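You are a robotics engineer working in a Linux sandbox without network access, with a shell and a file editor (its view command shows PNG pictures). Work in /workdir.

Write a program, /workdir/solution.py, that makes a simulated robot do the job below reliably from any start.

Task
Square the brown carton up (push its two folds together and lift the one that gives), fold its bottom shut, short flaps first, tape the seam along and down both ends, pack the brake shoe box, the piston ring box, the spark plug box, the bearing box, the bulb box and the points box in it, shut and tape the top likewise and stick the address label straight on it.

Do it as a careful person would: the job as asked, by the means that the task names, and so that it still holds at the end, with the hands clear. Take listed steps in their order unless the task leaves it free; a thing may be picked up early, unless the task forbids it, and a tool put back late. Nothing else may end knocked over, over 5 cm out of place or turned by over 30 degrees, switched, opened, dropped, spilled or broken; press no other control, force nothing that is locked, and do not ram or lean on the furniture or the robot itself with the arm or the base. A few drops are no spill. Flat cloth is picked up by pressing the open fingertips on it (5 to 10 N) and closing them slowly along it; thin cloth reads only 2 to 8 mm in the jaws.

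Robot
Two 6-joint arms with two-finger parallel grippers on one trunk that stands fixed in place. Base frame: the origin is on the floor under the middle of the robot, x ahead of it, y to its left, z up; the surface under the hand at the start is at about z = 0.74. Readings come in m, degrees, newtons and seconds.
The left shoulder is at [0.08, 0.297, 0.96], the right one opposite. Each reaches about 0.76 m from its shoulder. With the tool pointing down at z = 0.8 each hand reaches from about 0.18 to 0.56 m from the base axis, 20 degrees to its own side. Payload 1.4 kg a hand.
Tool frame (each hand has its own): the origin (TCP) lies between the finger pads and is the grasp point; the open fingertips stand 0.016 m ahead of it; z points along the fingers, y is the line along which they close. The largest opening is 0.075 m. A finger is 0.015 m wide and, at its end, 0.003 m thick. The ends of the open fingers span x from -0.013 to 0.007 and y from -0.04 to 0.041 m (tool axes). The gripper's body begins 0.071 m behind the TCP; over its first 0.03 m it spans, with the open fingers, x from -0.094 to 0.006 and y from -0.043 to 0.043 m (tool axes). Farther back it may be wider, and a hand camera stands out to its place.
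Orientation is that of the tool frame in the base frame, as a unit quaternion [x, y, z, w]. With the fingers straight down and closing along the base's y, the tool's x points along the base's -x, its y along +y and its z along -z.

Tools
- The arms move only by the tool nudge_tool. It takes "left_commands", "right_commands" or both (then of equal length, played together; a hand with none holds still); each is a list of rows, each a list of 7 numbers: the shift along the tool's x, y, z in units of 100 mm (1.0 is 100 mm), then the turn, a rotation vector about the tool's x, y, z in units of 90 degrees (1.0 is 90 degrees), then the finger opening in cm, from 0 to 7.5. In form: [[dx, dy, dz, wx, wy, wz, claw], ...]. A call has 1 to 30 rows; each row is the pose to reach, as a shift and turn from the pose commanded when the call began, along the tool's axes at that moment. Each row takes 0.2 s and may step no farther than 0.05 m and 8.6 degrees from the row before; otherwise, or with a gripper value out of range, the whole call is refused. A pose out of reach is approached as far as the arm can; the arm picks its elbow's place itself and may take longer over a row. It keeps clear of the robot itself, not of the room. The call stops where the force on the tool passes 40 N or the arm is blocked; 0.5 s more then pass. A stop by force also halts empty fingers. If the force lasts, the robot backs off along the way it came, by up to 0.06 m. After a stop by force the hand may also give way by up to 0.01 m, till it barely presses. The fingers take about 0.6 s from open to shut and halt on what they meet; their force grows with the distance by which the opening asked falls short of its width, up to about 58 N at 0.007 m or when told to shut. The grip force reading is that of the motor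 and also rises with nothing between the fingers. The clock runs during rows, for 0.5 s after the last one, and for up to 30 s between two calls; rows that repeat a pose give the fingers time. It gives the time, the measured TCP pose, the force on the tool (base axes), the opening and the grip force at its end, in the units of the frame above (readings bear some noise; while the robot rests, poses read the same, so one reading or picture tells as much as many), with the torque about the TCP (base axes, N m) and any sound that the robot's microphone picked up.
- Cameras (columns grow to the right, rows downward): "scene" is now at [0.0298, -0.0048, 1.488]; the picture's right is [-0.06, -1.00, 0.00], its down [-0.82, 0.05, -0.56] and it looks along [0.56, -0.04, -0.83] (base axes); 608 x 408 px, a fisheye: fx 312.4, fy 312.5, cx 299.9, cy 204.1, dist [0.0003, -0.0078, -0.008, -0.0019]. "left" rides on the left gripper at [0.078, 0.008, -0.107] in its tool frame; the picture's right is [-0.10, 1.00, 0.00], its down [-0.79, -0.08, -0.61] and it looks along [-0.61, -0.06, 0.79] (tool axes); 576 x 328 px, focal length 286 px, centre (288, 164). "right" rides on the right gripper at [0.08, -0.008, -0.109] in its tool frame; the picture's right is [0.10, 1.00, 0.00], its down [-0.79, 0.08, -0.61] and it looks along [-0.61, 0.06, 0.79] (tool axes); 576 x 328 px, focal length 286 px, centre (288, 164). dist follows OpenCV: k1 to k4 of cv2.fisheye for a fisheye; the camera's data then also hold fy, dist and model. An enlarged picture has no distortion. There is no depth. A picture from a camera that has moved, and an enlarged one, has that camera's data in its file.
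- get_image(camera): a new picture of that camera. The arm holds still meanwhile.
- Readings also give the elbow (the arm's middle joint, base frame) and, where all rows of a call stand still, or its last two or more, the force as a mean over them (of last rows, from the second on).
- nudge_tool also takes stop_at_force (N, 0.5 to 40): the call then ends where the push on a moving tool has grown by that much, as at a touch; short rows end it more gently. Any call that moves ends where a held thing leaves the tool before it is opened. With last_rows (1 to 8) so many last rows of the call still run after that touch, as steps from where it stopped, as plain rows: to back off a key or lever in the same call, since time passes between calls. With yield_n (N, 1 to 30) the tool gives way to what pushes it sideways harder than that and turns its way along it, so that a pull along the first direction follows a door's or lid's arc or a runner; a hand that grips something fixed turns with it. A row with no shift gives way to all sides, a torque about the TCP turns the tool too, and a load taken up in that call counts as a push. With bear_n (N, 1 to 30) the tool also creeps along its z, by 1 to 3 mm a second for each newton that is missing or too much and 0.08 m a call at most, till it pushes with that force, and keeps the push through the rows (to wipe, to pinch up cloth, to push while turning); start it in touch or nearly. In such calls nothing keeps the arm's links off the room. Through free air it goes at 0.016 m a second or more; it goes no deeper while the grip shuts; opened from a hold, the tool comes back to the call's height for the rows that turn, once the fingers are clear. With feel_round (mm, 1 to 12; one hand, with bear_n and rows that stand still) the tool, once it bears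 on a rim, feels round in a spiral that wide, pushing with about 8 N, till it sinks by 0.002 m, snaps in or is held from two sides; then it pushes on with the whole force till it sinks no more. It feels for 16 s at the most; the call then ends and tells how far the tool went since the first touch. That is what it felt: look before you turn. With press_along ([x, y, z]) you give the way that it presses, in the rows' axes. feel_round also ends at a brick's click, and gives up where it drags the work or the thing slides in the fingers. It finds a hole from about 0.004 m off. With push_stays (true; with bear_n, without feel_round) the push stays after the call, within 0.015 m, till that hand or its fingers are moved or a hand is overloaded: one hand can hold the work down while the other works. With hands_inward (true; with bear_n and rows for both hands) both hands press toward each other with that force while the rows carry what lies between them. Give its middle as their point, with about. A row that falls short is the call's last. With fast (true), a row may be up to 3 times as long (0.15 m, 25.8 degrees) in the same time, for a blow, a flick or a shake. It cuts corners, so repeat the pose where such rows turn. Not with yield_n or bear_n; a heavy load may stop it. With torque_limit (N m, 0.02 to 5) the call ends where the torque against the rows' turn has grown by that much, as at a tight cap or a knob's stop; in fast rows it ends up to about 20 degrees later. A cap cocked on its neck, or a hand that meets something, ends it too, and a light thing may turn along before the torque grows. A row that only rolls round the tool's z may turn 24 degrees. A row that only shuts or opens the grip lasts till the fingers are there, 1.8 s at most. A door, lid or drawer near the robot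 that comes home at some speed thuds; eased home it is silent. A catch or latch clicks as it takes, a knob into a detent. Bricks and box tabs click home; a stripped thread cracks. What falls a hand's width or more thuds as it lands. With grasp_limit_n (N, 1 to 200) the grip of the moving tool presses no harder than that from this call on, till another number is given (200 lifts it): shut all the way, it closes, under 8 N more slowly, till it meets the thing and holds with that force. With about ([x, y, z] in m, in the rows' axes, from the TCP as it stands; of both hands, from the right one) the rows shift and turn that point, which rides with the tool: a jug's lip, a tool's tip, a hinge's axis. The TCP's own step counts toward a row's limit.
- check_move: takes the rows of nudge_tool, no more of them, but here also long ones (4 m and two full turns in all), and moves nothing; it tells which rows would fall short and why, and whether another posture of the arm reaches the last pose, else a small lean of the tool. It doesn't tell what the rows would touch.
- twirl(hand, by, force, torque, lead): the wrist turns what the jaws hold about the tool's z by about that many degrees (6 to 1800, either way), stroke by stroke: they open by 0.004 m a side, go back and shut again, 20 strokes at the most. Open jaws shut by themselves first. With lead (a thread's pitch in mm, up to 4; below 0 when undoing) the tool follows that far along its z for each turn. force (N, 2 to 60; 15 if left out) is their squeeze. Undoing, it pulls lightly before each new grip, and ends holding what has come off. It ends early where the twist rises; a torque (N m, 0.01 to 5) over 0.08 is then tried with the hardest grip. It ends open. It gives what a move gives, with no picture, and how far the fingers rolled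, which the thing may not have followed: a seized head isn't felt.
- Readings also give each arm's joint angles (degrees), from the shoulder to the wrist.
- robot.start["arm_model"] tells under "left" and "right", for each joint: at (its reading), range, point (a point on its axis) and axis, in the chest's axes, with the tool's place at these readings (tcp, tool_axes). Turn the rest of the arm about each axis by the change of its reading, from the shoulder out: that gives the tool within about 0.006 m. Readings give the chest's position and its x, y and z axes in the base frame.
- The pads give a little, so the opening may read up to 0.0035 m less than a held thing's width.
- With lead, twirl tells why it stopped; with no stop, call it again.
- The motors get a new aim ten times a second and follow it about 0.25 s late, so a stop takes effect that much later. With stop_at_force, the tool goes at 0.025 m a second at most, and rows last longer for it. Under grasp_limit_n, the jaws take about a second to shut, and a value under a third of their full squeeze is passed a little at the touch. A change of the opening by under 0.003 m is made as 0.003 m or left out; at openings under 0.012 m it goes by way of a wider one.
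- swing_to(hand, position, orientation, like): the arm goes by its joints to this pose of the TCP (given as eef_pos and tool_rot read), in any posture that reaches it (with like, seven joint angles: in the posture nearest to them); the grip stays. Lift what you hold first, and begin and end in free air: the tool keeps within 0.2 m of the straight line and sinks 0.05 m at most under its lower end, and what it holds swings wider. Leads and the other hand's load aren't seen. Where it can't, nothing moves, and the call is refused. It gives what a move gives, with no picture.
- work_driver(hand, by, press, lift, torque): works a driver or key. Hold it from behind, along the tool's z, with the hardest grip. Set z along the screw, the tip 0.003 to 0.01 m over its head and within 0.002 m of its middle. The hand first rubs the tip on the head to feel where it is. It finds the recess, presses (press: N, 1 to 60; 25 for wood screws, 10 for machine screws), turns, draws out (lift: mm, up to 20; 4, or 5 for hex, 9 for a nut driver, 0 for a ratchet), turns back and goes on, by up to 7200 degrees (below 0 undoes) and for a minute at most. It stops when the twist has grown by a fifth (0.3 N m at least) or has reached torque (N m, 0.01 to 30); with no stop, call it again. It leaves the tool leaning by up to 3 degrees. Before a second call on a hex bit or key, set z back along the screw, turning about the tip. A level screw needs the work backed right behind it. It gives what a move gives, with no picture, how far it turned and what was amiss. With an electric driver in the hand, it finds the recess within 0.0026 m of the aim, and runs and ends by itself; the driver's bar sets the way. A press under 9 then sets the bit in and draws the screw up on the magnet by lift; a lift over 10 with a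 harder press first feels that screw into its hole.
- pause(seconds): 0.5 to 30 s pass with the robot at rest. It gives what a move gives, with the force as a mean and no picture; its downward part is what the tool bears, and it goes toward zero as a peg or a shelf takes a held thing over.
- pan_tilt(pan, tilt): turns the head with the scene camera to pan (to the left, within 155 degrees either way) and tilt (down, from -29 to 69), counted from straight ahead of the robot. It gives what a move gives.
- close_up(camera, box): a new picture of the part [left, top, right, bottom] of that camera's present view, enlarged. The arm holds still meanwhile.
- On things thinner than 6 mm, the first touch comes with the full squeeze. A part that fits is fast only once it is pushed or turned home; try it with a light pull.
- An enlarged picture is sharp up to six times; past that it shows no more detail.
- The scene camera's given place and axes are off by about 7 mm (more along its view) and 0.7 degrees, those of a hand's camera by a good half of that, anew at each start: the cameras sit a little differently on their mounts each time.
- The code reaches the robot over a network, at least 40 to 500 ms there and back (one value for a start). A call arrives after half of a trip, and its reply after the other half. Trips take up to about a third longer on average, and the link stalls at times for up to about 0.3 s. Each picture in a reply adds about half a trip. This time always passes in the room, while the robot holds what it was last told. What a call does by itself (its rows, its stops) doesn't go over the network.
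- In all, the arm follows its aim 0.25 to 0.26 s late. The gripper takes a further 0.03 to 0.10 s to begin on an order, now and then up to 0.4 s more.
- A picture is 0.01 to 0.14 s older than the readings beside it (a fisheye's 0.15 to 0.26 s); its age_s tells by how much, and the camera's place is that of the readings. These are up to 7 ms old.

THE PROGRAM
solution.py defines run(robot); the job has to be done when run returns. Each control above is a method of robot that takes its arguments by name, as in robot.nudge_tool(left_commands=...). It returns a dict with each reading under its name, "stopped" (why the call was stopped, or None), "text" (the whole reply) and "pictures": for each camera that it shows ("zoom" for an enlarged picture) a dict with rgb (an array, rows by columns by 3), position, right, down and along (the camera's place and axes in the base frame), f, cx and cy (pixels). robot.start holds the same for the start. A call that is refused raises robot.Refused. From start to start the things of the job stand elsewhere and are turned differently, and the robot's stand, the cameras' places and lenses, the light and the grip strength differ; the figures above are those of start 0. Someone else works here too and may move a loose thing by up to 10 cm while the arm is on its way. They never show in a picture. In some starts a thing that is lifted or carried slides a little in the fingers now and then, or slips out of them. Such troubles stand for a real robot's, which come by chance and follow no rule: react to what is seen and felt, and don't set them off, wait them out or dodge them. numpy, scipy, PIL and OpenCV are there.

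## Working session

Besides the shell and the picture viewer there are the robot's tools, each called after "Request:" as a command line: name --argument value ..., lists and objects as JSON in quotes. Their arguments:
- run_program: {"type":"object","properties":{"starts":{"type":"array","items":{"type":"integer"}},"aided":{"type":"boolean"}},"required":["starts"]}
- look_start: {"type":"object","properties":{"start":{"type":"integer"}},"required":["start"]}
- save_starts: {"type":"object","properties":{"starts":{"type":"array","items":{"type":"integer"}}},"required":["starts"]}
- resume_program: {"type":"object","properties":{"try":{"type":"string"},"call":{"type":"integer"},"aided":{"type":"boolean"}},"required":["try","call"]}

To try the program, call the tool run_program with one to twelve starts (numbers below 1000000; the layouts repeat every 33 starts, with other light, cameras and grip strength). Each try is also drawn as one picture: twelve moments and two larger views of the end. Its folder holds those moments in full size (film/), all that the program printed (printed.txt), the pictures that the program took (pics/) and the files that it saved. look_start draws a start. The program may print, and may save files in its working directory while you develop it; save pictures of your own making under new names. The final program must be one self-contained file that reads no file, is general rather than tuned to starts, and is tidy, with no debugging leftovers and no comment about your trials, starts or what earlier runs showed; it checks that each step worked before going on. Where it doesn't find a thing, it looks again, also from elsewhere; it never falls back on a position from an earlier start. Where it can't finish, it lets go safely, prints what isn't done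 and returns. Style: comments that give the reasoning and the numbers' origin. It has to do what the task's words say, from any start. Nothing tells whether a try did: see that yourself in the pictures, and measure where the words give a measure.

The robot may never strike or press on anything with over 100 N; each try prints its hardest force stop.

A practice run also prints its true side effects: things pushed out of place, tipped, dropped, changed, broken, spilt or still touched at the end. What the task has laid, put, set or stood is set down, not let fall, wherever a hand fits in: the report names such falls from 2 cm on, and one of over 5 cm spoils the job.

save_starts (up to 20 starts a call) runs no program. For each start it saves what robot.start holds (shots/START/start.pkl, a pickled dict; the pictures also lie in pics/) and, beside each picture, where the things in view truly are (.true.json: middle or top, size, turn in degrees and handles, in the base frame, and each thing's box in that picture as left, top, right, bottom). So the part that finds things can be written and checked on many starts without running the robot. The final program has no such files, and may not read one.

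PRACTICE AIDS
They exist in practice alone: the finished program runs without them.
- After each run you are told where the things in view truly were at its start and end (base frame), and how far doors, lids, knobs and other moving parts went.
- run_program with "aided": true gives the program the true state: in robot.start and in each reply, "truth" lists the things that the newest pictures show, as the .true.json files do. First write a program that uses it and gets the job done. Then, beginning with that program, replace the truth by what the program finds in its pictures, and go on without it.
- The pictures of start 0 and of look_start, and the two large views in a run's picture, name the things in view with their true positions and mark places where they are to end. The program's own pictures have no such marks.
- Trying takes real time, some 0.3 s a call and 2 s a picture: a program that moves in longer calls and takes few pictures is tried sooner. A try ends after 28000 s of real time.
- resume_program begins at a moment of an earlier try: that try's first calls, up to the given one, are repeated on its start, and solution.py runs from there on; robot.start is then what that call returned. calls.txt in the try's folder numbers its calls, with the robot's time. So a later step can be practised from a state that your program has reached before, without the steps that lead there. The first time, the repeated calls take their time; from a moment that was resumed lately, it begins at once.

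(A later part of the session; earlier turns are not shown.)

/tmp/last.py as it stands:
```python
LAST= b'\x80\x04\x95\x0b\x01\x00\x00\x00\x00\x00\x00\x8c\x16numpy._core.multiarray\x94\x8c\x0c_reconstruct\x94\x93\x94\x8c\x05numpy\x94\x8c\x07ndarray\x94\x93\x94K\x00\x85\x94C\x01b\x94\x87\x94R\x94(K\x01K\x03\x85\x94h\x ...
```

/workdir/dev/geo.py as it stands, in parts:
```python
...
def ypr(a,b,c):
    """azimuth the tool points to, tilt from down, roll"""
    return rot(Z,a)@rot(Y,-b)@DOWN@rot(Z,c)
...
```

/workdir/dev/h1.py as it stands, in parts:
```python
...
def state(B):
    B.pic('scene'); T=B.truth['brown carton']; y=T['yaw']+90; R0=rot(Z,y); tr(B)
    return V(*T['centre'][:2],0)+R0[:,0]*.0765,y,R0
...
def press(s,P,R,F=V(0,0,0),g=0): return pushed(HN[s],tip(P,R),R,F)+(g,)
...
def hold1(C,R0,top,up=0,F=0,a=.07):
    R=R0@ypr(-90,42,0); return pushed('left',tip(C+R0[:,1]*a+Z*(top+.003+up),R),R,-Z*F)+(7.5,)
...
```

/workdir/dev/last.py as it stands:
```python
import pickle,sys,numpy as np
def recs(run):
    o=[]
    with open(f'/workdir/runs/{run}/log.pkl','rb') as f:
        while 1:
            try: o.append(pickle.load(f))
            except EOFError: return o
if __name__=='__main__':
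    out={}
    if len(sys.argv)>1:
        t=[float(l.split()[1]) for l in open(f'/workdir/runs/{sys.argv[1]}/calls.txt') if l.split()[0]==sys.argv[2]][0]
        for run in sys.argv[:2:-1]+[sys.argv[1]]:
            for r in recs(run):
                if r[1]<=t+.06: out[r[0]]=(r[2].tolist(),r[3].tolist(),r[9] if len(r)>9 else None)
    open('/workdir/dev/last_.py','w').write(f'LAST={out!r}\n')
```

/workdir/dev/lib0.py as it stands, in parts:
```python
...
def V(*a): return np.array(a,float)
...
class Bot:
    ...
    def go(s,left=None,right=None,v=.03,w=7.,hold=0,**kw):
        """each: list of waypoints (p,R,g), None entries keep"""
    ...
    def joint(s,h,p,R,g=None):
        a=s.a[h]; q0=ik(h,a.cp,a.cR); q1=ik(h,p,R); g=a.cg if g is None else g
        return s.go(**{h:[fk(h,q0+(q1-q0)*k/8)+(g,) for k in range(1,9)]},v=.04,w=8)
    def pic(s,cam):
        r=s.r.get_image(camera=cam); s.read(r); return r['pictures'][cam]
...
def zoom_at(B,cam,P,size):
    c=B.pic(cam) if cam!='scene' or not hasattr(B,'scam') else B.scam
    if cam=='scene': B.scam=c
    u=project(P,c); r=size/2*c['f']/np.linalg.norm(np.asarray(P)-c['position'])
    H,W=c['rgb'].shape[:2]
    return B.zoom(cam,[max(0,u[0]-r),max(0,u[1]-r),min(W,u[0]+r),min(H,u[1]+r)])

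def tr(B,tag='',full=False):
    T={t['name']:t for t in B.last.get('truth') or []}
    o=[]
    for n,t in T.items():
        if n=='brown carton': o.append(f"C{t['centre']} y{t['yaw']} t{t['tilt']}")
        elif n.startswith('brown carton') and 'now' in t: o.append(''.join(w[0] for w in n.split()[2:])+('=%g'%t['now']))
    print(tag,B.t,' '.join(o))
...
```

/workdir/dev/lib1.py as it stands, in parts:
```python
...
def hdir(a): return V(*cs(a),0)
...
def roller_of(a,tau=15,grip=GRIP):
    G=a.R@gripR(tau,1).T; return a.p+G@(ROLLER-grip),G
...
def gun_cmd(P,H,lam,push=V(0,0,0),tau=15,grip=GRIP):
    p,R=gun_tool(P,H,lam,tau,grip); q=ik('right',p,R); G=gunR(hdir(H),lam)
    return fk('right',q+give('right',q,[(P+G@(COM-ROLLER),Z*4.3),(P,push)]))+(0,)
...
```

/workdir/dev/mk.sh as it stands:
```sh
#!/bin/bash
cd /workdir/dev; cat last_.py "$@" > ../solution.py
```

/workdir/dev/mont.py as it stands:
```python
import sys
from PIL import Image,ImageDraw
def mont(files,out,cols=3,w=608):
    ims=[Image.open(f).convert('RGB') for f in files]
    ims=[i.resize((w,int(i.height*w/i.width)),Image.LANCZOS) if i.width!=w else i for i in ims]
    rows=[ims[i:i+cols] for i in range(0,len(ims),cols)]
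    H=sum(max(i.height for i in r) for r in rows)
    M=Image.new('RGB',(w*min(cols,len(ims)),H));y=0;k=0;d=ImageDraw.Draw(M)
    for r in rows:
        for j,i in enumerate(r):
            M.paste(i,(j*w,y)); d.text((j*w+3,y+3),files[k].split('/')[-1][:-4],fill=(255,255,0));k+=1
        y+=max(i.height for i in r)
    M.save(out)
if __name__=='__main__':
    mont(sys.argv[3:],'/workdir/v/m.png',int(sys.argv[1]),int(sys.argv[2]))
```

View /workdir/v/m.png

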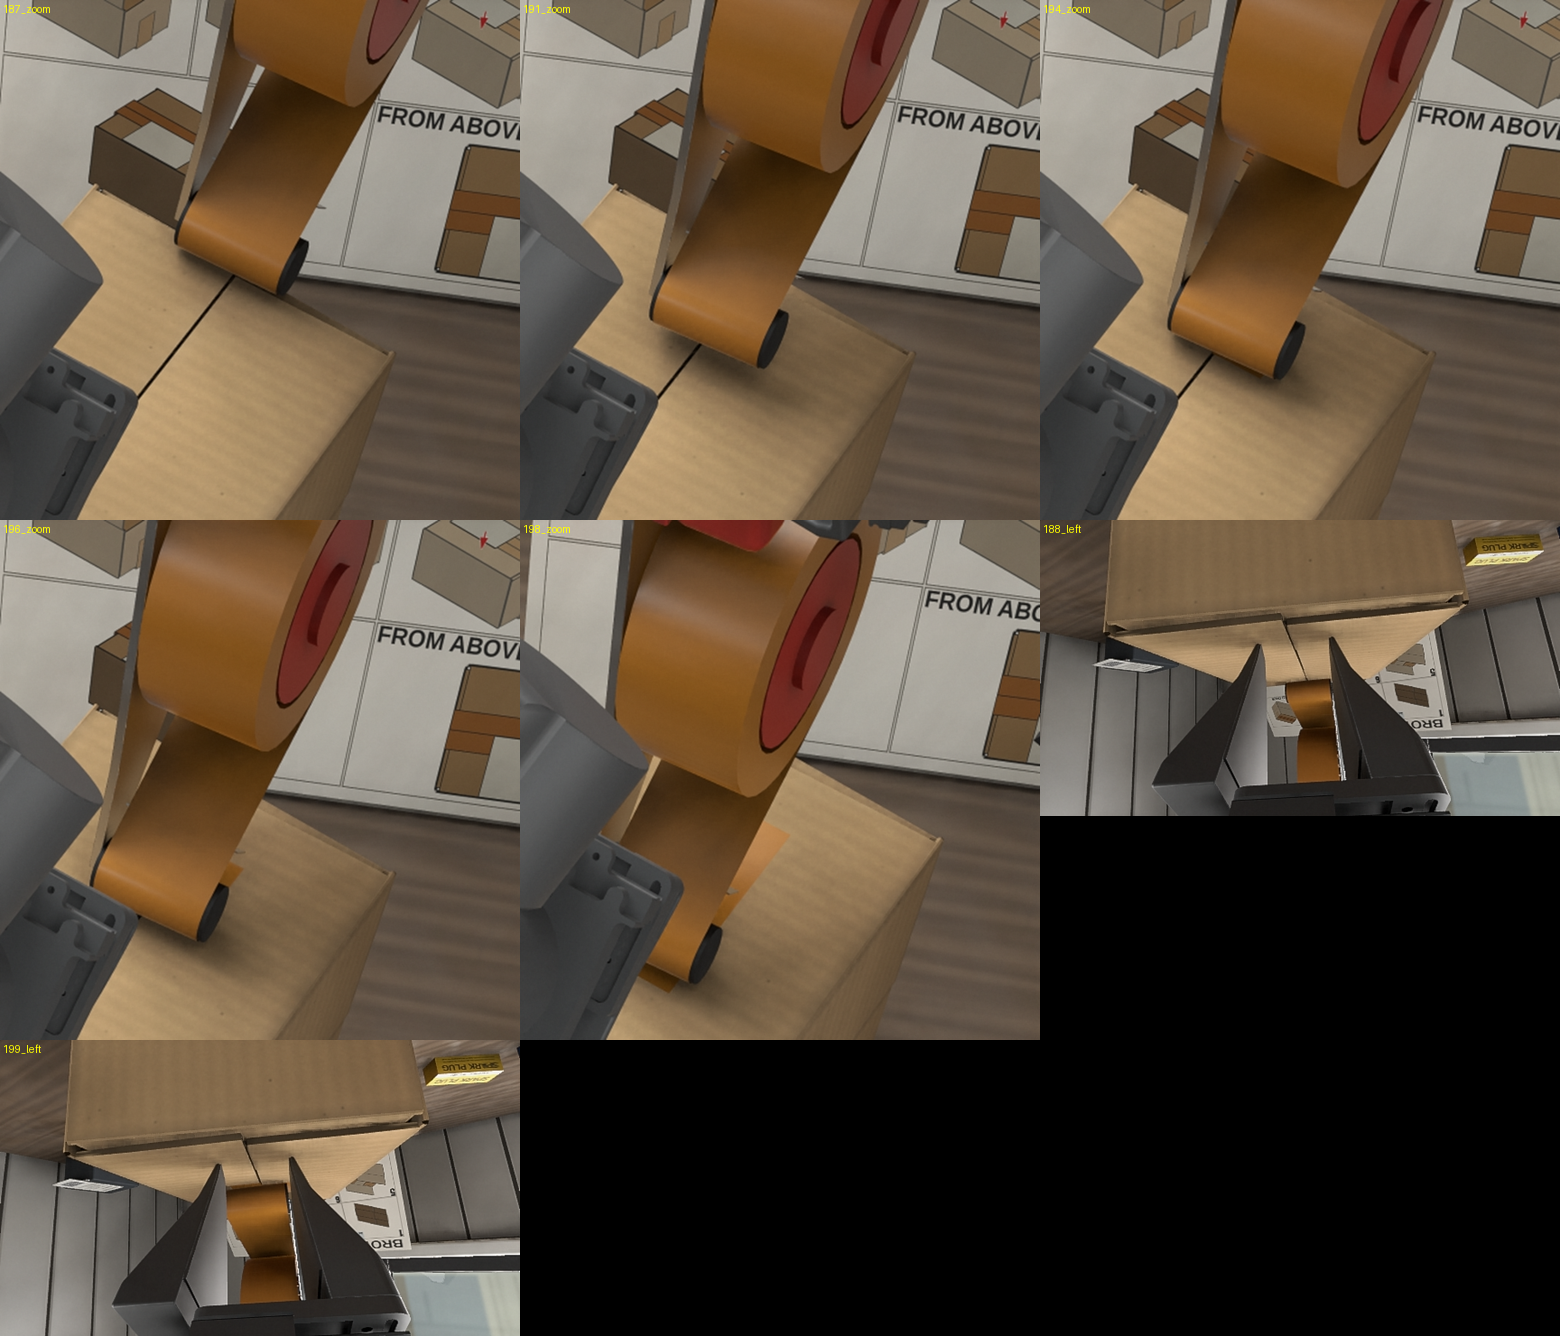

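```bash
cd /workdir/dev; cat > h2.py <<'EOF'
def run(robot):
    B=Bot(robot); top=.917; C,y,R0=state(B); H=y+90; A=hdir(H); B.scam=B.pic('scene'); b=.024
    def to(a,h,lam,Fa=0,Fz=0,v=.006,**k):
        B.go(right=gun_cmd(C+A*a+Z*(top+h)+R0[:,0]*b,H,lam,A*Fa-Z*Fz),v=v,w=3,**k); P,G=roller_of(B.Rt)
        m=V((P-C)@A,P[2]-top)
        print(np.round((a,h,lam,Fa,Fz),3),'->',np.round((*m,(P-C)@R0[:,0]),3),'lam %.0f'%np.degrees(np.arcsin(G[2,1])),'F',np.round((B.Rt.f@A,B.Rt.f[2]),1))
        return m
    def z(a=-.1): zoom_at(B,'scene',C+A*a+Z*(top),.3); tr(B)
    to(-.145,-.05,0,v=.02); to(-.128,-.05,0); aw=to(-.128,-.05,0,5,hold=3)[0]
    h=-.015; m=to(aw,h,0,4)
    while m[0]<aw+.006 and h<.03:
        h+=.004; m=to(aw,h,0,3)
    to(max(m[0],aw+.015),m[1],0,1,2); m=to(max(m[0],aw+.025),.014,0,0,4); z()
    m=to(0,.014,5,0,4); ht=m[1]; z(-.05)
    B.go(left=[hold1(C,R0,top,0,0)[:2]+(3.5,),hold1(C,R0,top,.04,0,.11)[:2]+(3.5,)],v=.01); z(0)
    R=ypr(-85,49,-118); P=C+A*.07+R0[:,0]*.06+Z*top
    B.go(left=(B.L.cp+R0[:,0]*.08,None,0)); B.joint('left',*press(1,P+Z*.04+R0[:,0]*.02,R)); B.go(left=[press(1,P,R),press(1,P,R,-Z*9)],v=.008); z(0)
EOF
./mk.sh lib0.py lib1.py geo.py h1.py h2.py
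```

```text
(no output)
```

Request:
resume_program --try "031_start6" --call 134 --aided true

```text
start 6: the program ran to its end; ended at 313 s after 23 calls; force stops 0; side effects: pk carton back bottom is still touched; pk gun is still touched; picture: runs/033_start6/film.png
truly, at the start (base frame, m): brown carton middle [0.428, 0.005, 0.742], turned -90.0 degrees; brake shoe box middle [0.633, 0.356, 0.758], turned 139.0 degrees; brown carton inside top [0.383, 0.005, 0.818], turned -90.0 degrees; piston ring box middle [0.319, 0.185, 0.749], turned -45.0 degrees; spark plug box middle [0.647, 0.238, 0.753], turned -120.0 degrees; bearing box middle [0.596, -0.023, 0.751], turned -162.0 degrees; bulb box middle [0.289, 0.289, 0.759], turned -14.0 degrees; points box middle [0.382, 0.402, 0.752], turned -140.0 degrees; address label middle [0.543, -0.475, 0.815], turned -90.0 degrees; brown carton back bottom flap middle [0.339, -0.145, 0.751], turned to 0.0 degrees (shut 90.0, open 0.0); brown carton front bottom flap middle [0.339, 0.005, 0.742], turned to 0.0 degrees (shut 90.0, open 0.0); brown carton left bottom flap middle [0.343, 0.04, 0.748], turned to 0.0 degrees (shut 90.0, open 0.0); brown carton left wall middle [0.428, 0.04, 0.748], turned to 2.0 degrees (shut 90.0, open 0.0); brown carton back wall middle [0.428, -0.145, 0.751], turned to 178.0 degrees (shut 90.0, open 0.0); brown carton left top flap middle [0.513, 0.04, 0.748], turned to 0.0 degrees (shut 90.0, open 0.0); brown carton front top flap middle [0.517, 0.005, 0.742], turned to 0.0 degrees (shut 90.0, open 0.0)
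truly, at the end (base frame, m): brown carton middle [0.378, -0.034, 0.866], turned -24.0 degrees; brake shoe box middle [0.633, 0.356, 0.758], turned 139.0 degrees; brown carton inside top [0.409, 0.036, 0.911], turned -24.0 degrees; piston ring box middle [0.318, 0.215, 0.749], turned -48.0 degrees; spark plug box middle [0.647, 0.238, 0.753], turned -120.0 degrees; bulb box middle [0.289, 0.289, 0.759], turned -14.0 degrees; points box middle [0.382, 0.402, 0.752], turned -140.0 degrees; address label middle [0.543, -0.475, 0.815], turned -90.0 degrees; brown carton left bottom flap middle [0.344, 0.063, 0.912], turned to 92.4 degrees (shut 90.0, open 0.0); red tape gun middle [0.445, 0.028, 1.075], turned -28.0 degrees; brown carton back bottom flap middle [0.431, 0.068, 0.917], turned to 90.3 degrees (shut 90.0, open 0.0); brown carton back wall middle [0.447, 0.103, 0.866], turned to 92.6 degrees (shut 90.0, open 0.0); brown carton left wall middle [0.31, 0.08, 0.866], turned to 87.4 degrees (shut 90.0, open 0.0); brown carton front bottom flap middle [0.394, 0.001, 0.917], turned to 90.3 degrees (shut 90.0, open 0.0); brown carton right bottom flap middle [0.48, 0.006, 0.913], turned to 90.4 degrees (shut 90.0, open 0.0); brown carton left top flap middle [0.311, 0.08, 0.782], turned to 1.2 degrees (shut 90.0, open 0.0)
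truly, parts that move: brown carton back bottom flap turns from 90 (shut) to 0 (open) degrees: 0 at the start, 0 to 90.3 on the way, 90.3 at the end; brown carton front bottom flap turns from 90 (shut) to 0 (open) degrees: 0 at the start, 0 to 90.4 on the way, 90.3 at the end; brown carton left bottom flap turns from 90 (shut) to 0 (open) degrees: 0 at the start, 0 to 92.4 on the way, 92.4 at the end; brown carton left wall turns from 90 (shut) to 0 (open) degrees: 2 at the start, 2 to 87.4 on the way, 87.4 at the end; brown carton back wall turns from 90 (shut) to 0 (open) degrees: 178 at the start, 92.6 to 178 on the way, 92.6 at the end; brown carton left top flap turns from 90 (shut) to 0 (open) degrees: 0 at the start, 0 to 1.2 on the way, 1.2 at the end; brown carton front top flap turns from 90 (shut) to 0 (open) degrees: 0 at the start, 0 to 0.4 on the way, 0.4 at the end; brown carton right bottom flap turns from 90 (shut) to 0 (open) degrees: 89.5 at the start, 89.5 to 90.6 on the way, 90.4 at the end
 277.8 C[0.378, -0.034, 0.866] y-24.0 t90 lbf=92.4 lw=87.4 fbf=90.4 bbf=90.3 bw=92.6 ltf=1.2 rbf=90.6 ftf=0.4 rw=87.4
[-0.145 -0.05   0.     0.     0.   ] -> [-0.141 -0.054  0.023] lam -1 F [-5.  -2.3]
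[-0.128 -0.05   0.     0.     0.   ] -> [-0.135 -0.052  0.022] lam 1 F [-5.8 -2.3]
[-0.128 -0.05   0.     5.     0.   ] -> [-0.13  -0.052  0.022] lam 0 F [-8.  -1.7]
  NOTE 286.3 ['heard: rip']
[-0.13  -0.015  0.     4.     0.   ] -> [-0.131 -0.023  0.022] lam 0 F [-0.1 -7.7]
[-0.13  -0.011  0.     3.     0.   ] -> [-0.132 -0.015  0.022] lam 0 F [-2.6 -5.2]
[-0.13  -0.007  0.     3.     0.   ] -> [-0.132 -0.011  0.022] lam 0 F [ 1.7 -8.6]
[-0.13  -0.003  0.     3.     0.   ] -> [-0.132 -0.006  0.022] lam 0 F [-0.6 -7.7]
[-0.13   0.001  0.     3.     0.   ] -> [-0.132 -0.002  0.022] lam 0 F [ 0.1 -9. ]
[-0.13   0.005  0.     3.     0.   ] -> [-0.127  0.009  0.023] lam -0 F [ 3.1 -5.4]
[-0.13   0.009  0.     3.     0.   ] -> [-0.113  0.015  0.024] lam -2 F [ 1.  -5.4]
[-0.113  0.015  0.     1.     2.   ] -> [-0.092  0.015  0.021] lam -4 F [-4.8  0.5]
  NOTE 294.8 ['heard: rip']
[-0.105  0.014  0.     0.     4.   ] -> [-0.094  0.014  0.021] lam -2 F [-0.4 -0.5]
 294.8 C[0.378, -0.034, 0.866] y-24.0 t90 lbf=92.4 lw=87.4 fbf=90.4 bbf=90.3 bw=92.6 ltf=1.2 rbf=90.6 ftf=0.4 rw=87.4
  NOTE 300.0 ['heard: rip, rip, rip']
[0.    0.014 5.    0.    4.   ] -> [-0.003  0.014  0.02 ] lam 5 F [-2.7  2.3]
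 300.0 C[0.378, -0.034, 0.866] y-24.0 t90 lbf=92.4 lw=87.4 fbf=90.4 bbf=90.3 bw=92.6 ltf=1.2 rbf=90.6 ftf=0.4 rw=87.4
 303.9 C[0.378, -0.034, 0.866] y-24.0 t90 lbf=92.4 lw=87.4 fbf=90.4 bbf=90.3 bw=92.6 ltf=1.2 rbf=90.6 ftf=0.4
 312.3 C[0.378, -0.034, 0.866] y-24.0 t90 lbf=92.4 bbf=90.3 bw=92.6 lw=87.4 fbf=90.3 rbf=90.4 ltf=1.2 rw=87.4
```

```bash
cd /workdir; R=$(ls -d runs/* | tail -1); python3 dev/mont.py 4 400 $(ls $R/pics/*zoom.png | tail -4)
```

```text
(no output)
```

View /workdir/v/m.png

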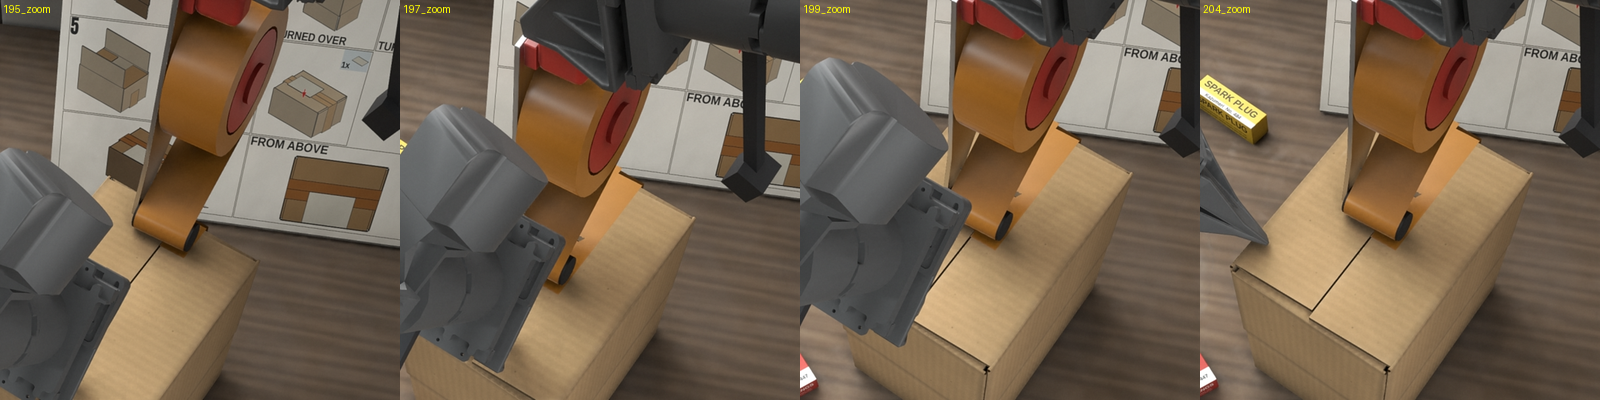

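```bash
cd /workdir/dev; tail -1 ../runs/033_start6/calls.txt; python3 last.py 033_start6 157
cat > h2.py <<'EOF'
def run(robot):
    B=Bot(robot); top=.917; C,y,R0=state(B); H=y+90; A=hdir(H); B.scam=B.pic('scene'); b=.024
    def to(a,h,lam,Fa=0,Fz=0,v=.006,**k):
        B.go(right=gun_cmd(C+A*a+Z*(top+h)+R0[:,0]*b,H,lam,A*Fa-Z*Fz),v=v,w=3,**k); P,G=roller_of(B.Rt)
        m=V((P-C)@A,P[2]-top)
        print(np.round((a,h,lam,Fa,Fz),3),'->',np.round((*m,(P-C)@R0[:,0]),3),'lam %.0f'%np.degrees(np.arcsin(G[2,1])),'F',np.round((B.Rt.f@A,B.Rt.f[2]),1))
        return m
    def z(a=.1): zoom_at(B,'scene',C+A*a+Z*(top),.3); tr(B)
    m=to(.05,.014,20,0,4); m=to(.09,.014,45,0,3); ht=m[1]; z(); a=.09
    while m[1]>ht-.006 and a<.15:
        a+=.004; m=to(a,ht,45,0,2.5)
    z()
    to(m[0],min(m[1],ht-.015),48,-2,1); m=to(m[0],-.02,48,-4,0); z()
    m=to(m[0],-.055,48,-4,0); z()
    to(m[0],-.055,48,0,0); to(m[0]+.02,-.06,40); z(); to(m[0]+.06,-.06,40); z()
    B.go(left=[press(1,C+A*.07+R0[:,0]*.06+Z*(top+.01),ypr(-85,49,-118)),press(1,C+A*.07+R0[:,0]*.12+Z*(top+.05),ypr(-85,49,-118))]); to(.19,.08,20,v=.02); to(0,.08,0,v=.02); to(-.2,.06,0,v=.02); z(0)
EOF
./mk.sh lib0.py lib1.py geo.py h1.py h2.py
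```

```text
157 312.5 s close_up
```

Request:
resume_program --try "033_start6" --call 157 --aided true

```text
start 6: the program crashed; ended at 344 s after 22 calls; force stops 0; side effects: pk gun is still touched; picture: runs/034_start6/film.png
truly, at the start (base frame, m): brown carton middle [0.428, 0.005, 0.742], turned -90.0 degrees; brake shoe box middle [0.633, 0.356, 0.758], turned 139.0 degrees; brown carton inside top [0.383, 0.005, 0.818], turned -90.0 degrees; piston ring box middle [0.319, 0.185, 0.749], turned -45.0 degrees; spark plug box middle [0.647, 0.238, 0.753], turned -120.0 degrees; bearing box middle [0.596, -0.023, 0.751], turned -162.0 degrees; bulb box middle [0.289, 0.289, 0.759], turned -14.0 degrees; points box middle [0.382, 0.402, 0.752], turned -140.0 degrees; address label middle [0.543, -0.475, 0.815], turned -90.0 degrees; brown carton back bottom flap middle [0.339, -0.145, 0.751], turned to 0.0 degrees (shut 90.0, open 0.0); brown carton front bottom flap middle [0.339, 0.005, 0.742], turned to 0.0 degrees (shut 90.0, open 0.0); brown carton left bottom flap middle [0.343, 0.04, 0.748], turned to 0.0 degrees (shut 90.0, open 0.0); brown carton left wall middle [0.428, 0.04, 0.748], turned to 2.0 degrees (shut 90.0, open 0.0); brown carton back wall middle [0.428, -0.145, 0.751], turned to 178.0 degrees (shut 90.0, open 0.0); brown carton left top flap middle [0.513, 0.04, 0.748], turned to 0.0 degrees (shut 90.0, open 0.0); brown carton front top flap middle [0.517, 0.005, 0.742], turned to 0.0 degrees (shut 90.0, open 0.0)
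truly, at the end (base frame, m): brown carton middle [0.378, -0.035, 0.866], turned -24.0 degrees; brake shoe box middle [0.633, 0.356, 0.758], turned 139.0 degrees; brown carton inside top [0.409, 0.035, 0.911], turned -24.0 degrees; piston ring box middle [0.318, 0.215, 0.749], turned -48.0 degrees; spark plug box middle [0.647, 0.238, 0.753], turned -120.0 degrees; bulb box middle [0.289, 0.289, 0.759], turned -14.0 degrees; points box middle [0.382, 0.402, 0.752], turned -140.0 degrees; address label middle [0.543, -0.475, 0.815], turned -90.0 degrees; red tape gun middle [0.451, 0.024, 1.142], turned 108.0 degrees; brown carton back bottom flap middle [0.431, 0.068, 0.917], turned to 90.3 degrees (shut 90.0, open 0.0); brown carton left bottom flap middle [0.344, 0.063, 0.912], turned to 92.4 degrees (shut 90.0, open 0.0); brown carton back wall middle [0.447, 0.103, 0.866], turned to 92.6 degrees (shut 90.0, open 0.0); brown carton left wall middle [0.31, 0.08, 0.866], turned to 87.4 degrees (shut 90.0, open 0.0); brown carton front bottom flap middle [0.393, 0.0, 0.917], turned to 90.3 degrees (shut 90.0, open 0.0); brown carton right bottom flap middle [0.48, 0.005, 0.913], turned to 90.0 degrees (shut 90.0, open 0.0); brown carton left top flap middle [0.311, 0.08, 0.782], turned to 1.2 degrees (shut 90.0, open 0.0)
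truly, parts that move: brown carton back bottom flap turns from 90 (shut) to 0 (open) degrees: 0 at the start, 0 to 90.3 on the way, 90.3 at the end; brown carton front bottom flap turns from 90 (shut) to 0 (open) degrees: 0 at the start, 0 to 90.4 on the way, 90.3 at the end; brown carton left bottom flap turns from 90 (shut) to 0 (open) degrees: 0 at the start, 0 to 92.4 on the way, 92.4 at the end; brown carton left wall turns from 90 (shut) to 0 (open) degrees: 2 at the start, 2 to 87.4 on the way, 87.4 at the end; brown carton back wall turns from 90 (shut) to 0 (open) degrees: 178 at the start, 92.6 to 178 on the way, 92.6 at the end; brown carton left top flap turns from 90 (shut) to 0 (open) degrees: 0 at the start, 0 to 1.2 on the way, 1.2 at the end; brown carton front top flap turns from 90 (shut) to 0 (open) degrees: 0 at the start, 0 to 0.5 on the way, 0.5 at the end; brown carton right bottom flap turns from 90 (shut) to 0 (open) degrees: 89.5 at the start, 89.5 to 90.6 on the way, 90 at the end
, 0.866] y-24.0 t90 lbf=92.4 bbf=90.3 lw=87.4 bw=92.6 fbf=90.3 rbf=90 ltf=1.2
[ 0.102 -0.055 48.     0.     0.   ] -> [ 0.112 -0.039  0.03 ] lam 47 F [ 1.9 -3.5]
[ 0.122 -0.06  40.     0.     0.   ] -> [ 0.124 -0.06   0.019] lam 40 F [ 0.2 -6. ]
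 333.9 C[0.378, -0.034, 0.866] y-24.0 t90 lbf=92.4 bbf=90.3 bw=92.6 lw=87.4 fbf=90.3 rbf=90 ltf=1.2
[ 0.162 -0.06  40.     0.     0.   ] -> [ 0.162 -0.053  0.02 ] lam 40 F [-3. -5.]
 336.3 C[0.378, -0.034, 0.866] y-24.0 t90 lbf=92.4 bbf=90.3 bw=92.6 lw=87.4 fbf=90.3 rbf=90 ltf=1.2
  NOTE 340.8 ['heard: snap']
[ 0.19  0.08 20.    0.    0.  ] -> [0.192 0.082 0.023] lam 20 F [-0.9 -8.2]
[0.   0.08 0.   0.   0.  ] -> [-0.001  0.084  0.022] lam 1 F [ 3.7 -7.2]
AttributeError: 'NoneType' object has no attribute 'radians'

The above exception was the direct cause of the following exception:

Traceback (most recent call last):
  File "solution.py", line 433, in run
    B.go(left=[press(1,C+A*.07+R0[:,0]*.06+Z*(top+.01),ypr(-85,49,-118)),press(1,C+A*.07+R0[:,0]*.12+Z*(top+.05),ypr(-85,49,-118))]); to(.19,.08,20,v=.02); to(0,.08,0,v=.02); to(-.2,.06,0,v=.02); z(0)
                                                                                                                                                                               ~~^^^^^^^^^^^^^^^^^
  File "solution.py", line 421, in to
    B.go(right=gun_cmd(C+A*a+Z*(top+h)+R0[:,0]*b,H,lam,A*Fa-Z*Fz),v=v,w=3,**k); P,G=roller_of(B.Rt)
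               ~~~~~~~^^^^^^^^^^^^^^^^^^^^^^^^^^^^^^^^^^^^^^^^^^^
  File "solution.py", line 243, in gun_cmd
    return fk('right',q+give('right',q,[(P+G@(COM-ROLLER),Z*4.3),(P,push)]))+(0,)
                        ~~~~^^^^^^^^^^^^^^^^^^^^^^^^^^^^^^^^^^^^^^^^^^^^^^^
  File "solution.py", line 239, in give
    def give(h,q,loads): return np.degrees(torques(h,q,loads)/KJ)
                                           ~~~~~~~^^^^^^^^^^^
  File "solution.py", line 238, in torques
    P,A=axes_of(h,q); return sum(np.einsum('ij,ij->i',A,np.cross(at-P,F)) for at,F in loads)
        ~~~~~~~^^^^^
  File "solution.py", line 233, in axes_of
    P,A,t,R=model(h); q=np.radians(q); A=A.astype(float)
                        ~~~~~~~~~~^^^
TypeError: loop of ufunc does not support argument 0 of type NoneType which has no callable radians method
```

```bash
cd /workdir; R=$(ls -d runs/* | tail -1); python3 dev/mont.py 4 400 $(ls $R/pics/*zoom.png | tail -7)
```

```text
(no output)
```

View /workdir/v/m.png

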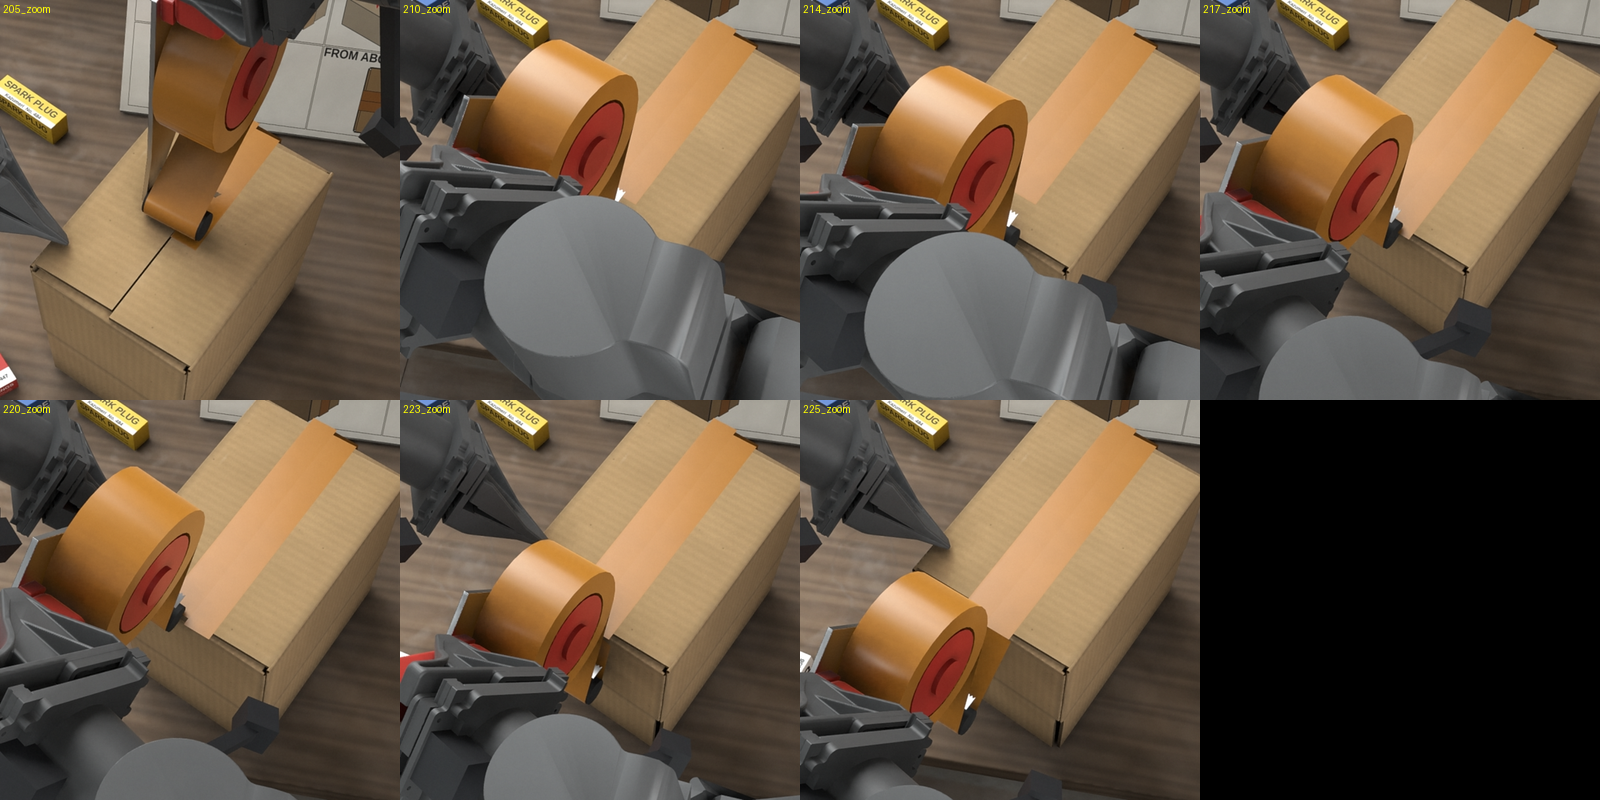

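```bash
cd /workdir; R=$(ls -d runs/* | tail -1); cut -c1-110 $R/printed.txt | head -24; python3 - <<'EOF'
from PIL import Image
import glob
R=sorted(glob.glob('/workdir/runs/*'))[-1]
a=Image.open(R+'/pics/225_zoom.png').crop((150,230,500,580)).resize((600,600),Image.LANCZOS)
b=Image.open(sorted(glob.glob(R+'/film/*'))[-1]); print(b.size)
M=Image.new('RGB',(1500,604)); M.paste(a,(0,0)); M.paste(b.resize((900,604)),(600,0)); M.save('/workdir/v/m.png')
EOF
```

```text
 312.5 C[0.378, -0.034, 0.866] y-24.0 t90 lbf=92.4 bbf=90.3 bw=92.6 lw=87.4 fbf=90.3 rbf=90.4 ltf=1.2
  NOTE 317.5 ['heard: rip']
[ 0.05   0.014 20.     0.     4.   ] -> [0.051 0.014 0.018] lam 19 F [-1.8  0.4]
  NOTE 322.4 ['heard: rip']
[ 0.09   0.014 45.     0.     3.   ] -> [0.094 0.017 0.017] lam 44 F [ 0.2 -1.2]
 322.4 C[0.378, -0.034, 0.866] y-24.0 t90 lbf=92.4 bbf=90.3 bw=92.6 lw=87.4 fbf=90.3 rbf=90.2 ltf=1.2
[ 0.094  0.017 45.     0.     2.5  ] -> [0.098 0.016 0.017] lam 44 F [-1.4 -2.6]
[ 0.098  0.017 45.     0.     2.5  ] -> [0.103 0.016 0.016] lam 44 F [-0.9 -3.2]
[ 0.102  0.017 45.     0.     2.5  ] -> [0.11  0.01  0.012] lam 44 F [-0.4 -4.7]
 325.6 C[0.378, -0.034, 0.866] y-24.0 t90 lbf=92.4 bbf=90.3 bw=92.6 lw=87.4 fbf=90.3 rbf=90.1 ltf=1.2
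[ 0.11   0.002 48.    -2.     1.   ] -> [0.108 0.01  0.016] lam 48 F [0.5 0. ]
  NOTE 328.7 ['heard: rip']
[ 0.11 -0.02 48.   -4.    0.  ] -> [0.106 0.011 0.028] lam 48 F [ 3.  -0.1]
 328.7 C[0.378, -0.034, 0.866] y-24.0 t90 lbf=92.4 bbf=90.3 bw=92.6 lw=87.4 fbf=90.3 rbf=90.1 ltf=1.2
[ 0.106 -0.055 48.    -4.     0.   ] -> [0.102 0.014 0.046] lam 49 F [5.5 4.1]
 330.8 C[0.378, -0.034, 0.866] y-24.0 t90 lbf=92.4 bbf=90.3 lw=87.4 bw=92.6 fbf=90.3 rbf=90 ltf=1.2
[ 0.102 -0.055 48.     0.     0.   ] -> [ 0.112 -0.039  0.03 ] lam 47 F [ 1.9 -3.5]
[ 0.122 -0.06  40.     0.     0.   ] -> [ 0.124 -0.06   0.019] lam 40 F [ 0.2 -6. ]
 333.9 C[0.378, -0.034, 0.866] y-24.0 t90 lbf=92.4 bbf=90.3 bw=92.6 lw=87.4 fbf=90.3 rbf=90 ltf=1.2
[ 0.162 -0.06  40.     0.     0.   ] -> [ 0.162 -0.053  0.02 ] lam 40 F [-3. -5.]
 336.3 C[0.378, -0.034, 0.866] y-24.0 t90 lbf=92.4 bbf=90.3 bw=92.6 lw=87.4 fbf=90.3 rbf=90 ltf=1.2
  NOTE 340.8 ['heard: snap']
[ 0.19  0.08 20.    0.    0.  ] -> [0.192 0.082 0.023] lam 20 F [-0.9 -8.2]
[0.   0.08 0.   0.   0.  ] -> [-0.001  0.084  0.022] lam 1 F [ 3.7 -7.2]
(640, 400)
```

View /workdir/v/m.png

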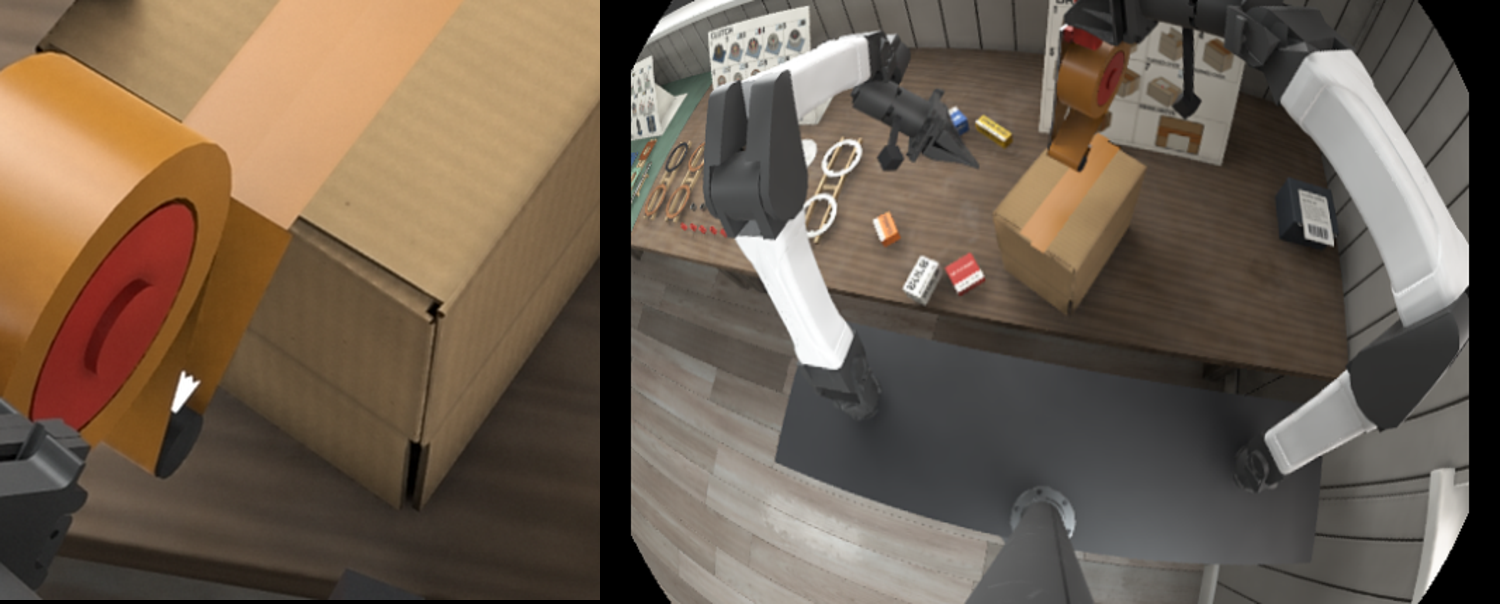

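```bash
cd /workdir/dev; cat > h2.py <<'EOF'
def run(robot):
    B=Bot(robot); top=.917; C,y,R0=state(B); H=y+90; A=hdir(H); B.scam=B.pic('scene'); b=.024
    def to(a,h,lam,Fa=0,Fz=0,v=.006,**k):
        B.go(right=gun_cmd(C+A*a+Z*(top+h)+R0[:,0]*b,H,lam,A*Fa-Z*Fz),v=v,w=3,**k); P,G=roller_of(B.Rt)
        m=V((P-C)@A,P[2]-top)
        print(np.round((a,h,lam,Fa,Fz),3),'->',np.round((*m,(P-C)@R0[:,0]),3),'lam %.0f'%np.degrees(np.arcsin(G[2,1])))
        return m
    def z(a=.1): zoom_at(B,'scene',C+A*a+Z*(top),.3)
    m=to(.05,.014,20,0,4); m=to(.085,.014,48,0,3); ht=m[1]; a=.085
    while m[1]>ht-.012 and a<.15:
        a+=.004; m=to(a,min(ht,m[1]),48,0,2.5)
    m=to(m[0],m[1]-.008,48,-3,0); z()
    m=to(m[0],-.03,48,-4,0)
    m=to(m[0],-.055,48,-4,0); z()
    to(m[0],-.055,48,0,0)
    for d in (.02,.04,.06,.08,.1,.12): to(m[0]+d,-.055+d*.3,48-d*300)
    B.go(left=[press(1,C+A*.07+R0[:,0]*.06+Z*(top+.01),ypr(-85,49,-118)),press(1,C+A*.07+R0[:,0]*.12+Z*(top+.05),ypr(-85,49,-118))]); to(.19,.08,10,v=.02); to(0,.08,0,v=.02); z()
EOF
./mk.sh lib0.py lib1.py geo.py h1.py h2.py
```

```text
(no output)
```

Request:
resume_program --try "033_start6" --call 157 --aided true

```text
start 6: the program ran to its end; ended at 350 s after 26 calls; force stops 0; side effects: pk gun is still touched; picture: runs/035_start6/film.png
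truly, at the start (base frame, m): brown carton middle [0.428, 0.005, 0.742], turned -90.0 degrees; brake shoe box middle [0.633, 0.356, 0.758], turned 139.0 degrees; brown carton inside top [0.383, 0.005, 0.818], turned -90.0 degrees; piston ring box middle [0.319, 0.185, 0.749], turned -45.0 degrees; spark plug box middle [0.647, 0.238, 0.753], turned -120.0 degrees; bearing box middle [0.596, -0.023, 0.751], turned -162.0 degrees; bulb box middle [0.289, 0.289, 0.759], turned -14.0 degrees; points box middle [0.382, 0.402, 0.752], turned -140.0 degrees; address label middle [0.543, -0.475, 0.815], turned -90.0 degrees; brown carton back bottom flap middle [0.339, -0.145, 0.751], turned to 0.0 degrees (shut 90.0, open 0.0); brown carton front bottom flap middle [0.339, 0.005, 0.742], turned to 0.0 degrees (shut 90.0, open 0.0); brown carton left bottom flap middle [0.343, 0.04, 0.748], turned to 0.0 degrees (shut 90.0, open 0.0); brown carton left wall middle [0.428, 0.04, 0.748], turned to 2.0 degrees (shut 90.0, open 0.0); brown carton back wall middle [0.428, -0.145, 0.751], turned to 178.0 degrees (shut 90.0, open 0.0); brown carton left top flap middle [0.513, 0.04, 0.748], turned to 0.0 degrees (shut 90.0, open 0.0); brown carton front top flap middle [0.517, 0.005, 0.742], turned to 0.0 degrees (shut 90.0, open 0.0)
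truly, at the end (base frame, m): brown carton middle [0.378, -0.035, 0.866], turned -24.0 degrees; brake shoe box middle [0.633, 0.356, 0.758], turned 139.0 degrees; brown carton inside top [0.409, 0.035, 0.911], turned -24.0 degrees; piston ring box middle [0.318, 0.215, 0.749], turned -48.0 degrees; spark plug box middle [0.647, 0.238, 0.753], turned -120.0 degrees; bulb box middle [0.289, 0.289, 0.759], turned -14.0 degrees; points box middle [0.382, 0.402, 0.752], turned -140.0 degrees; address label middle [0.543, -0.475, 0.815], turned -90.0 degrees; red tape gun middle [0.449, 0.024, 1.143], turned 127.0 degrees; brown carton back bottom flap middle [0.431, 0.068, 0.917], turned to 90.3 degrees (shut 90.0, open 0.0); brown carton left bottom flap middle [0.344, 0.063, 0.912], turned to 92.4 degrees (shut 90.0, open 0.0); brown carton back wall middle [0.447, 0.103, 0.866], turned to 92.6 degrees (shut 90.0, open 0.0); brown carton left wall middle [0.31, 0.08, 0.866], turned to 87.4 degrees (shut 90.0, open 0.0); brown carton front bottom flap middle [0.393, 0.0, 0.917], turned to 90.3 degrees (shut 90.0, open 0.0); brown carton right bottom flap middle [0.48, 0.005, 0.913], turned to 90.0 degrees (shut 90.0, open 0.0); brown carton back top flap middle [0.446, 0.102, 0.778], turned to 1.2 degrees (shut 90.0, open 0.0)
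truly, parts that move: brown carton back bottom flap turns from 90 (shut) to 0 (open) degrees: 0 at the start, 0 to 90.3 on the way, 90.3 at the end; brown carton front bottom flap turns from 90 (shut) to 0 (open) degrees: 0 at the start, 0 to 90.3 on the way, 90.3 at the end; brown carton left bottom flap turns from 90 (shut) to 0 (open) degrees: 0 at the start, 0 to 92.4 on the way, 92.4 at the end; brown carton left wall turns from 90 (shut) to 0 (open) degrees: 2 at the start, 2 to 87.4 on the way, 87.4 at the end; brown carton back wall turns from 90 (shut) to 0 (open) degrees: 178 at the start, 92.6 to 178 on the way, 92.6 at the end; brown carton left top flap turns from 90 (shut) to 0 (open) degrees: 0 at the start, 0 to 1.2 on the way, 1.2 at the end; brown carton front top flap turns from 90 (shut) to 0 (open) degrees: 0 at the start, 0 to 0 on the way, 0 at the end; brown carton right bottom flap turns from 90 (shut) to 0 (open) degrees: 90.4 at the start, 90 to 90.4 on the way, 90 at the end
 312.5 C[0.378, -0.034, 0.866] y-24.0 t90 lbf=92.4 bbf=90.3 bw=92.6 lw=87.4 fbf=90.3 rbf=90.4 ltf=1.2
  NOTE 317.5 ['heard: rip']
[ 0.05   0.014 20.     0.     4.   ] -> [0.051 0.014 0.018] lam 19
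  NOTE 322.4 ['heard: rip']
[ 0.085  0.014 48.     0.     3.   ] -> [0.088 0.017 0.017] lam 47
[ 0.089  0.017 48.     0.     2.5  ] -> [0.091 0.017 0.017] lam 47
[ 0.093  0.017 48.     0.     2.5  ] -> [0.097 0.017 0.016] lam 47
[ 0.097  0.017 48.     0.     2.5  ] -> [0.099 0.017 0.015] lam 48
[ 0.101  0.017 48.     0.     2.5  ] -> [0.106 0.016 0.015] lam 47
[ 0.105  0.016 48.     0.     2.5  ] -> [0.114 0.006 0.015] lam 47
[ 0.109  0.006 48.     0.     2.5  ] -> [0.116 0.    0.013] lam 47
[ 0.116 -0.008 48.    -3.     0.   ] -> [0.11  0.008 0.017] lam 49
  NOTE 331.5 ['heard: rip']
[ 0.11 -0.03 48.   -4.    0.  ] -> [0.105 0.011 0.029] lam 48
[ 0.105 -0.055 48.    -4.     0.   ] -> [0.102 0.014 0.045] lam 48
[ 0.102 -0.055 48.     0.     0.   ] -> [ 0.112 -0.04   0.03 ] lam 47
[ 0.122 -0.049 42.     0.     0.   ] -> [ 0.124 -0.047  0.019] lam 42
[ 0.142 -0.043 36.     0.     0.   ] -> [ 0.144 -0.042  0.019] lam 36
[ 0.162 -0.037 30.     0.     0.   ] -> [ 0.165 -0.039  0.019] lam 30
[ 0.182 -0.031 24.     0.     0.   ] -> [ 0.184 -0.033  0.02 ] lam 25
  NOTE 341.7 ['heard: snap']
[ 0.202 -0.025 18.     0.     0.   ] -> [ 0.205 -0.028  0.019] lam 18
[ 0.222 -0.019 12.     0.     0.   ] -> [ 0.224 -0.022  0.019] lam 12
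[ 0.19  0.08 10.    0.    0.  ] -> [0.191 0.09  0.024] lam 10
[0.   0.08 0.   0.   0.  ] -> [0.002 0.086 0.021] lam -0
```

```bash
cd /workdir; R=$(ls -d runs/* | tail -1); python3 dev/mont.py 3 500 $(ls $R/pics/*zoom.png | tail -3)
```

```text
(no output)
```

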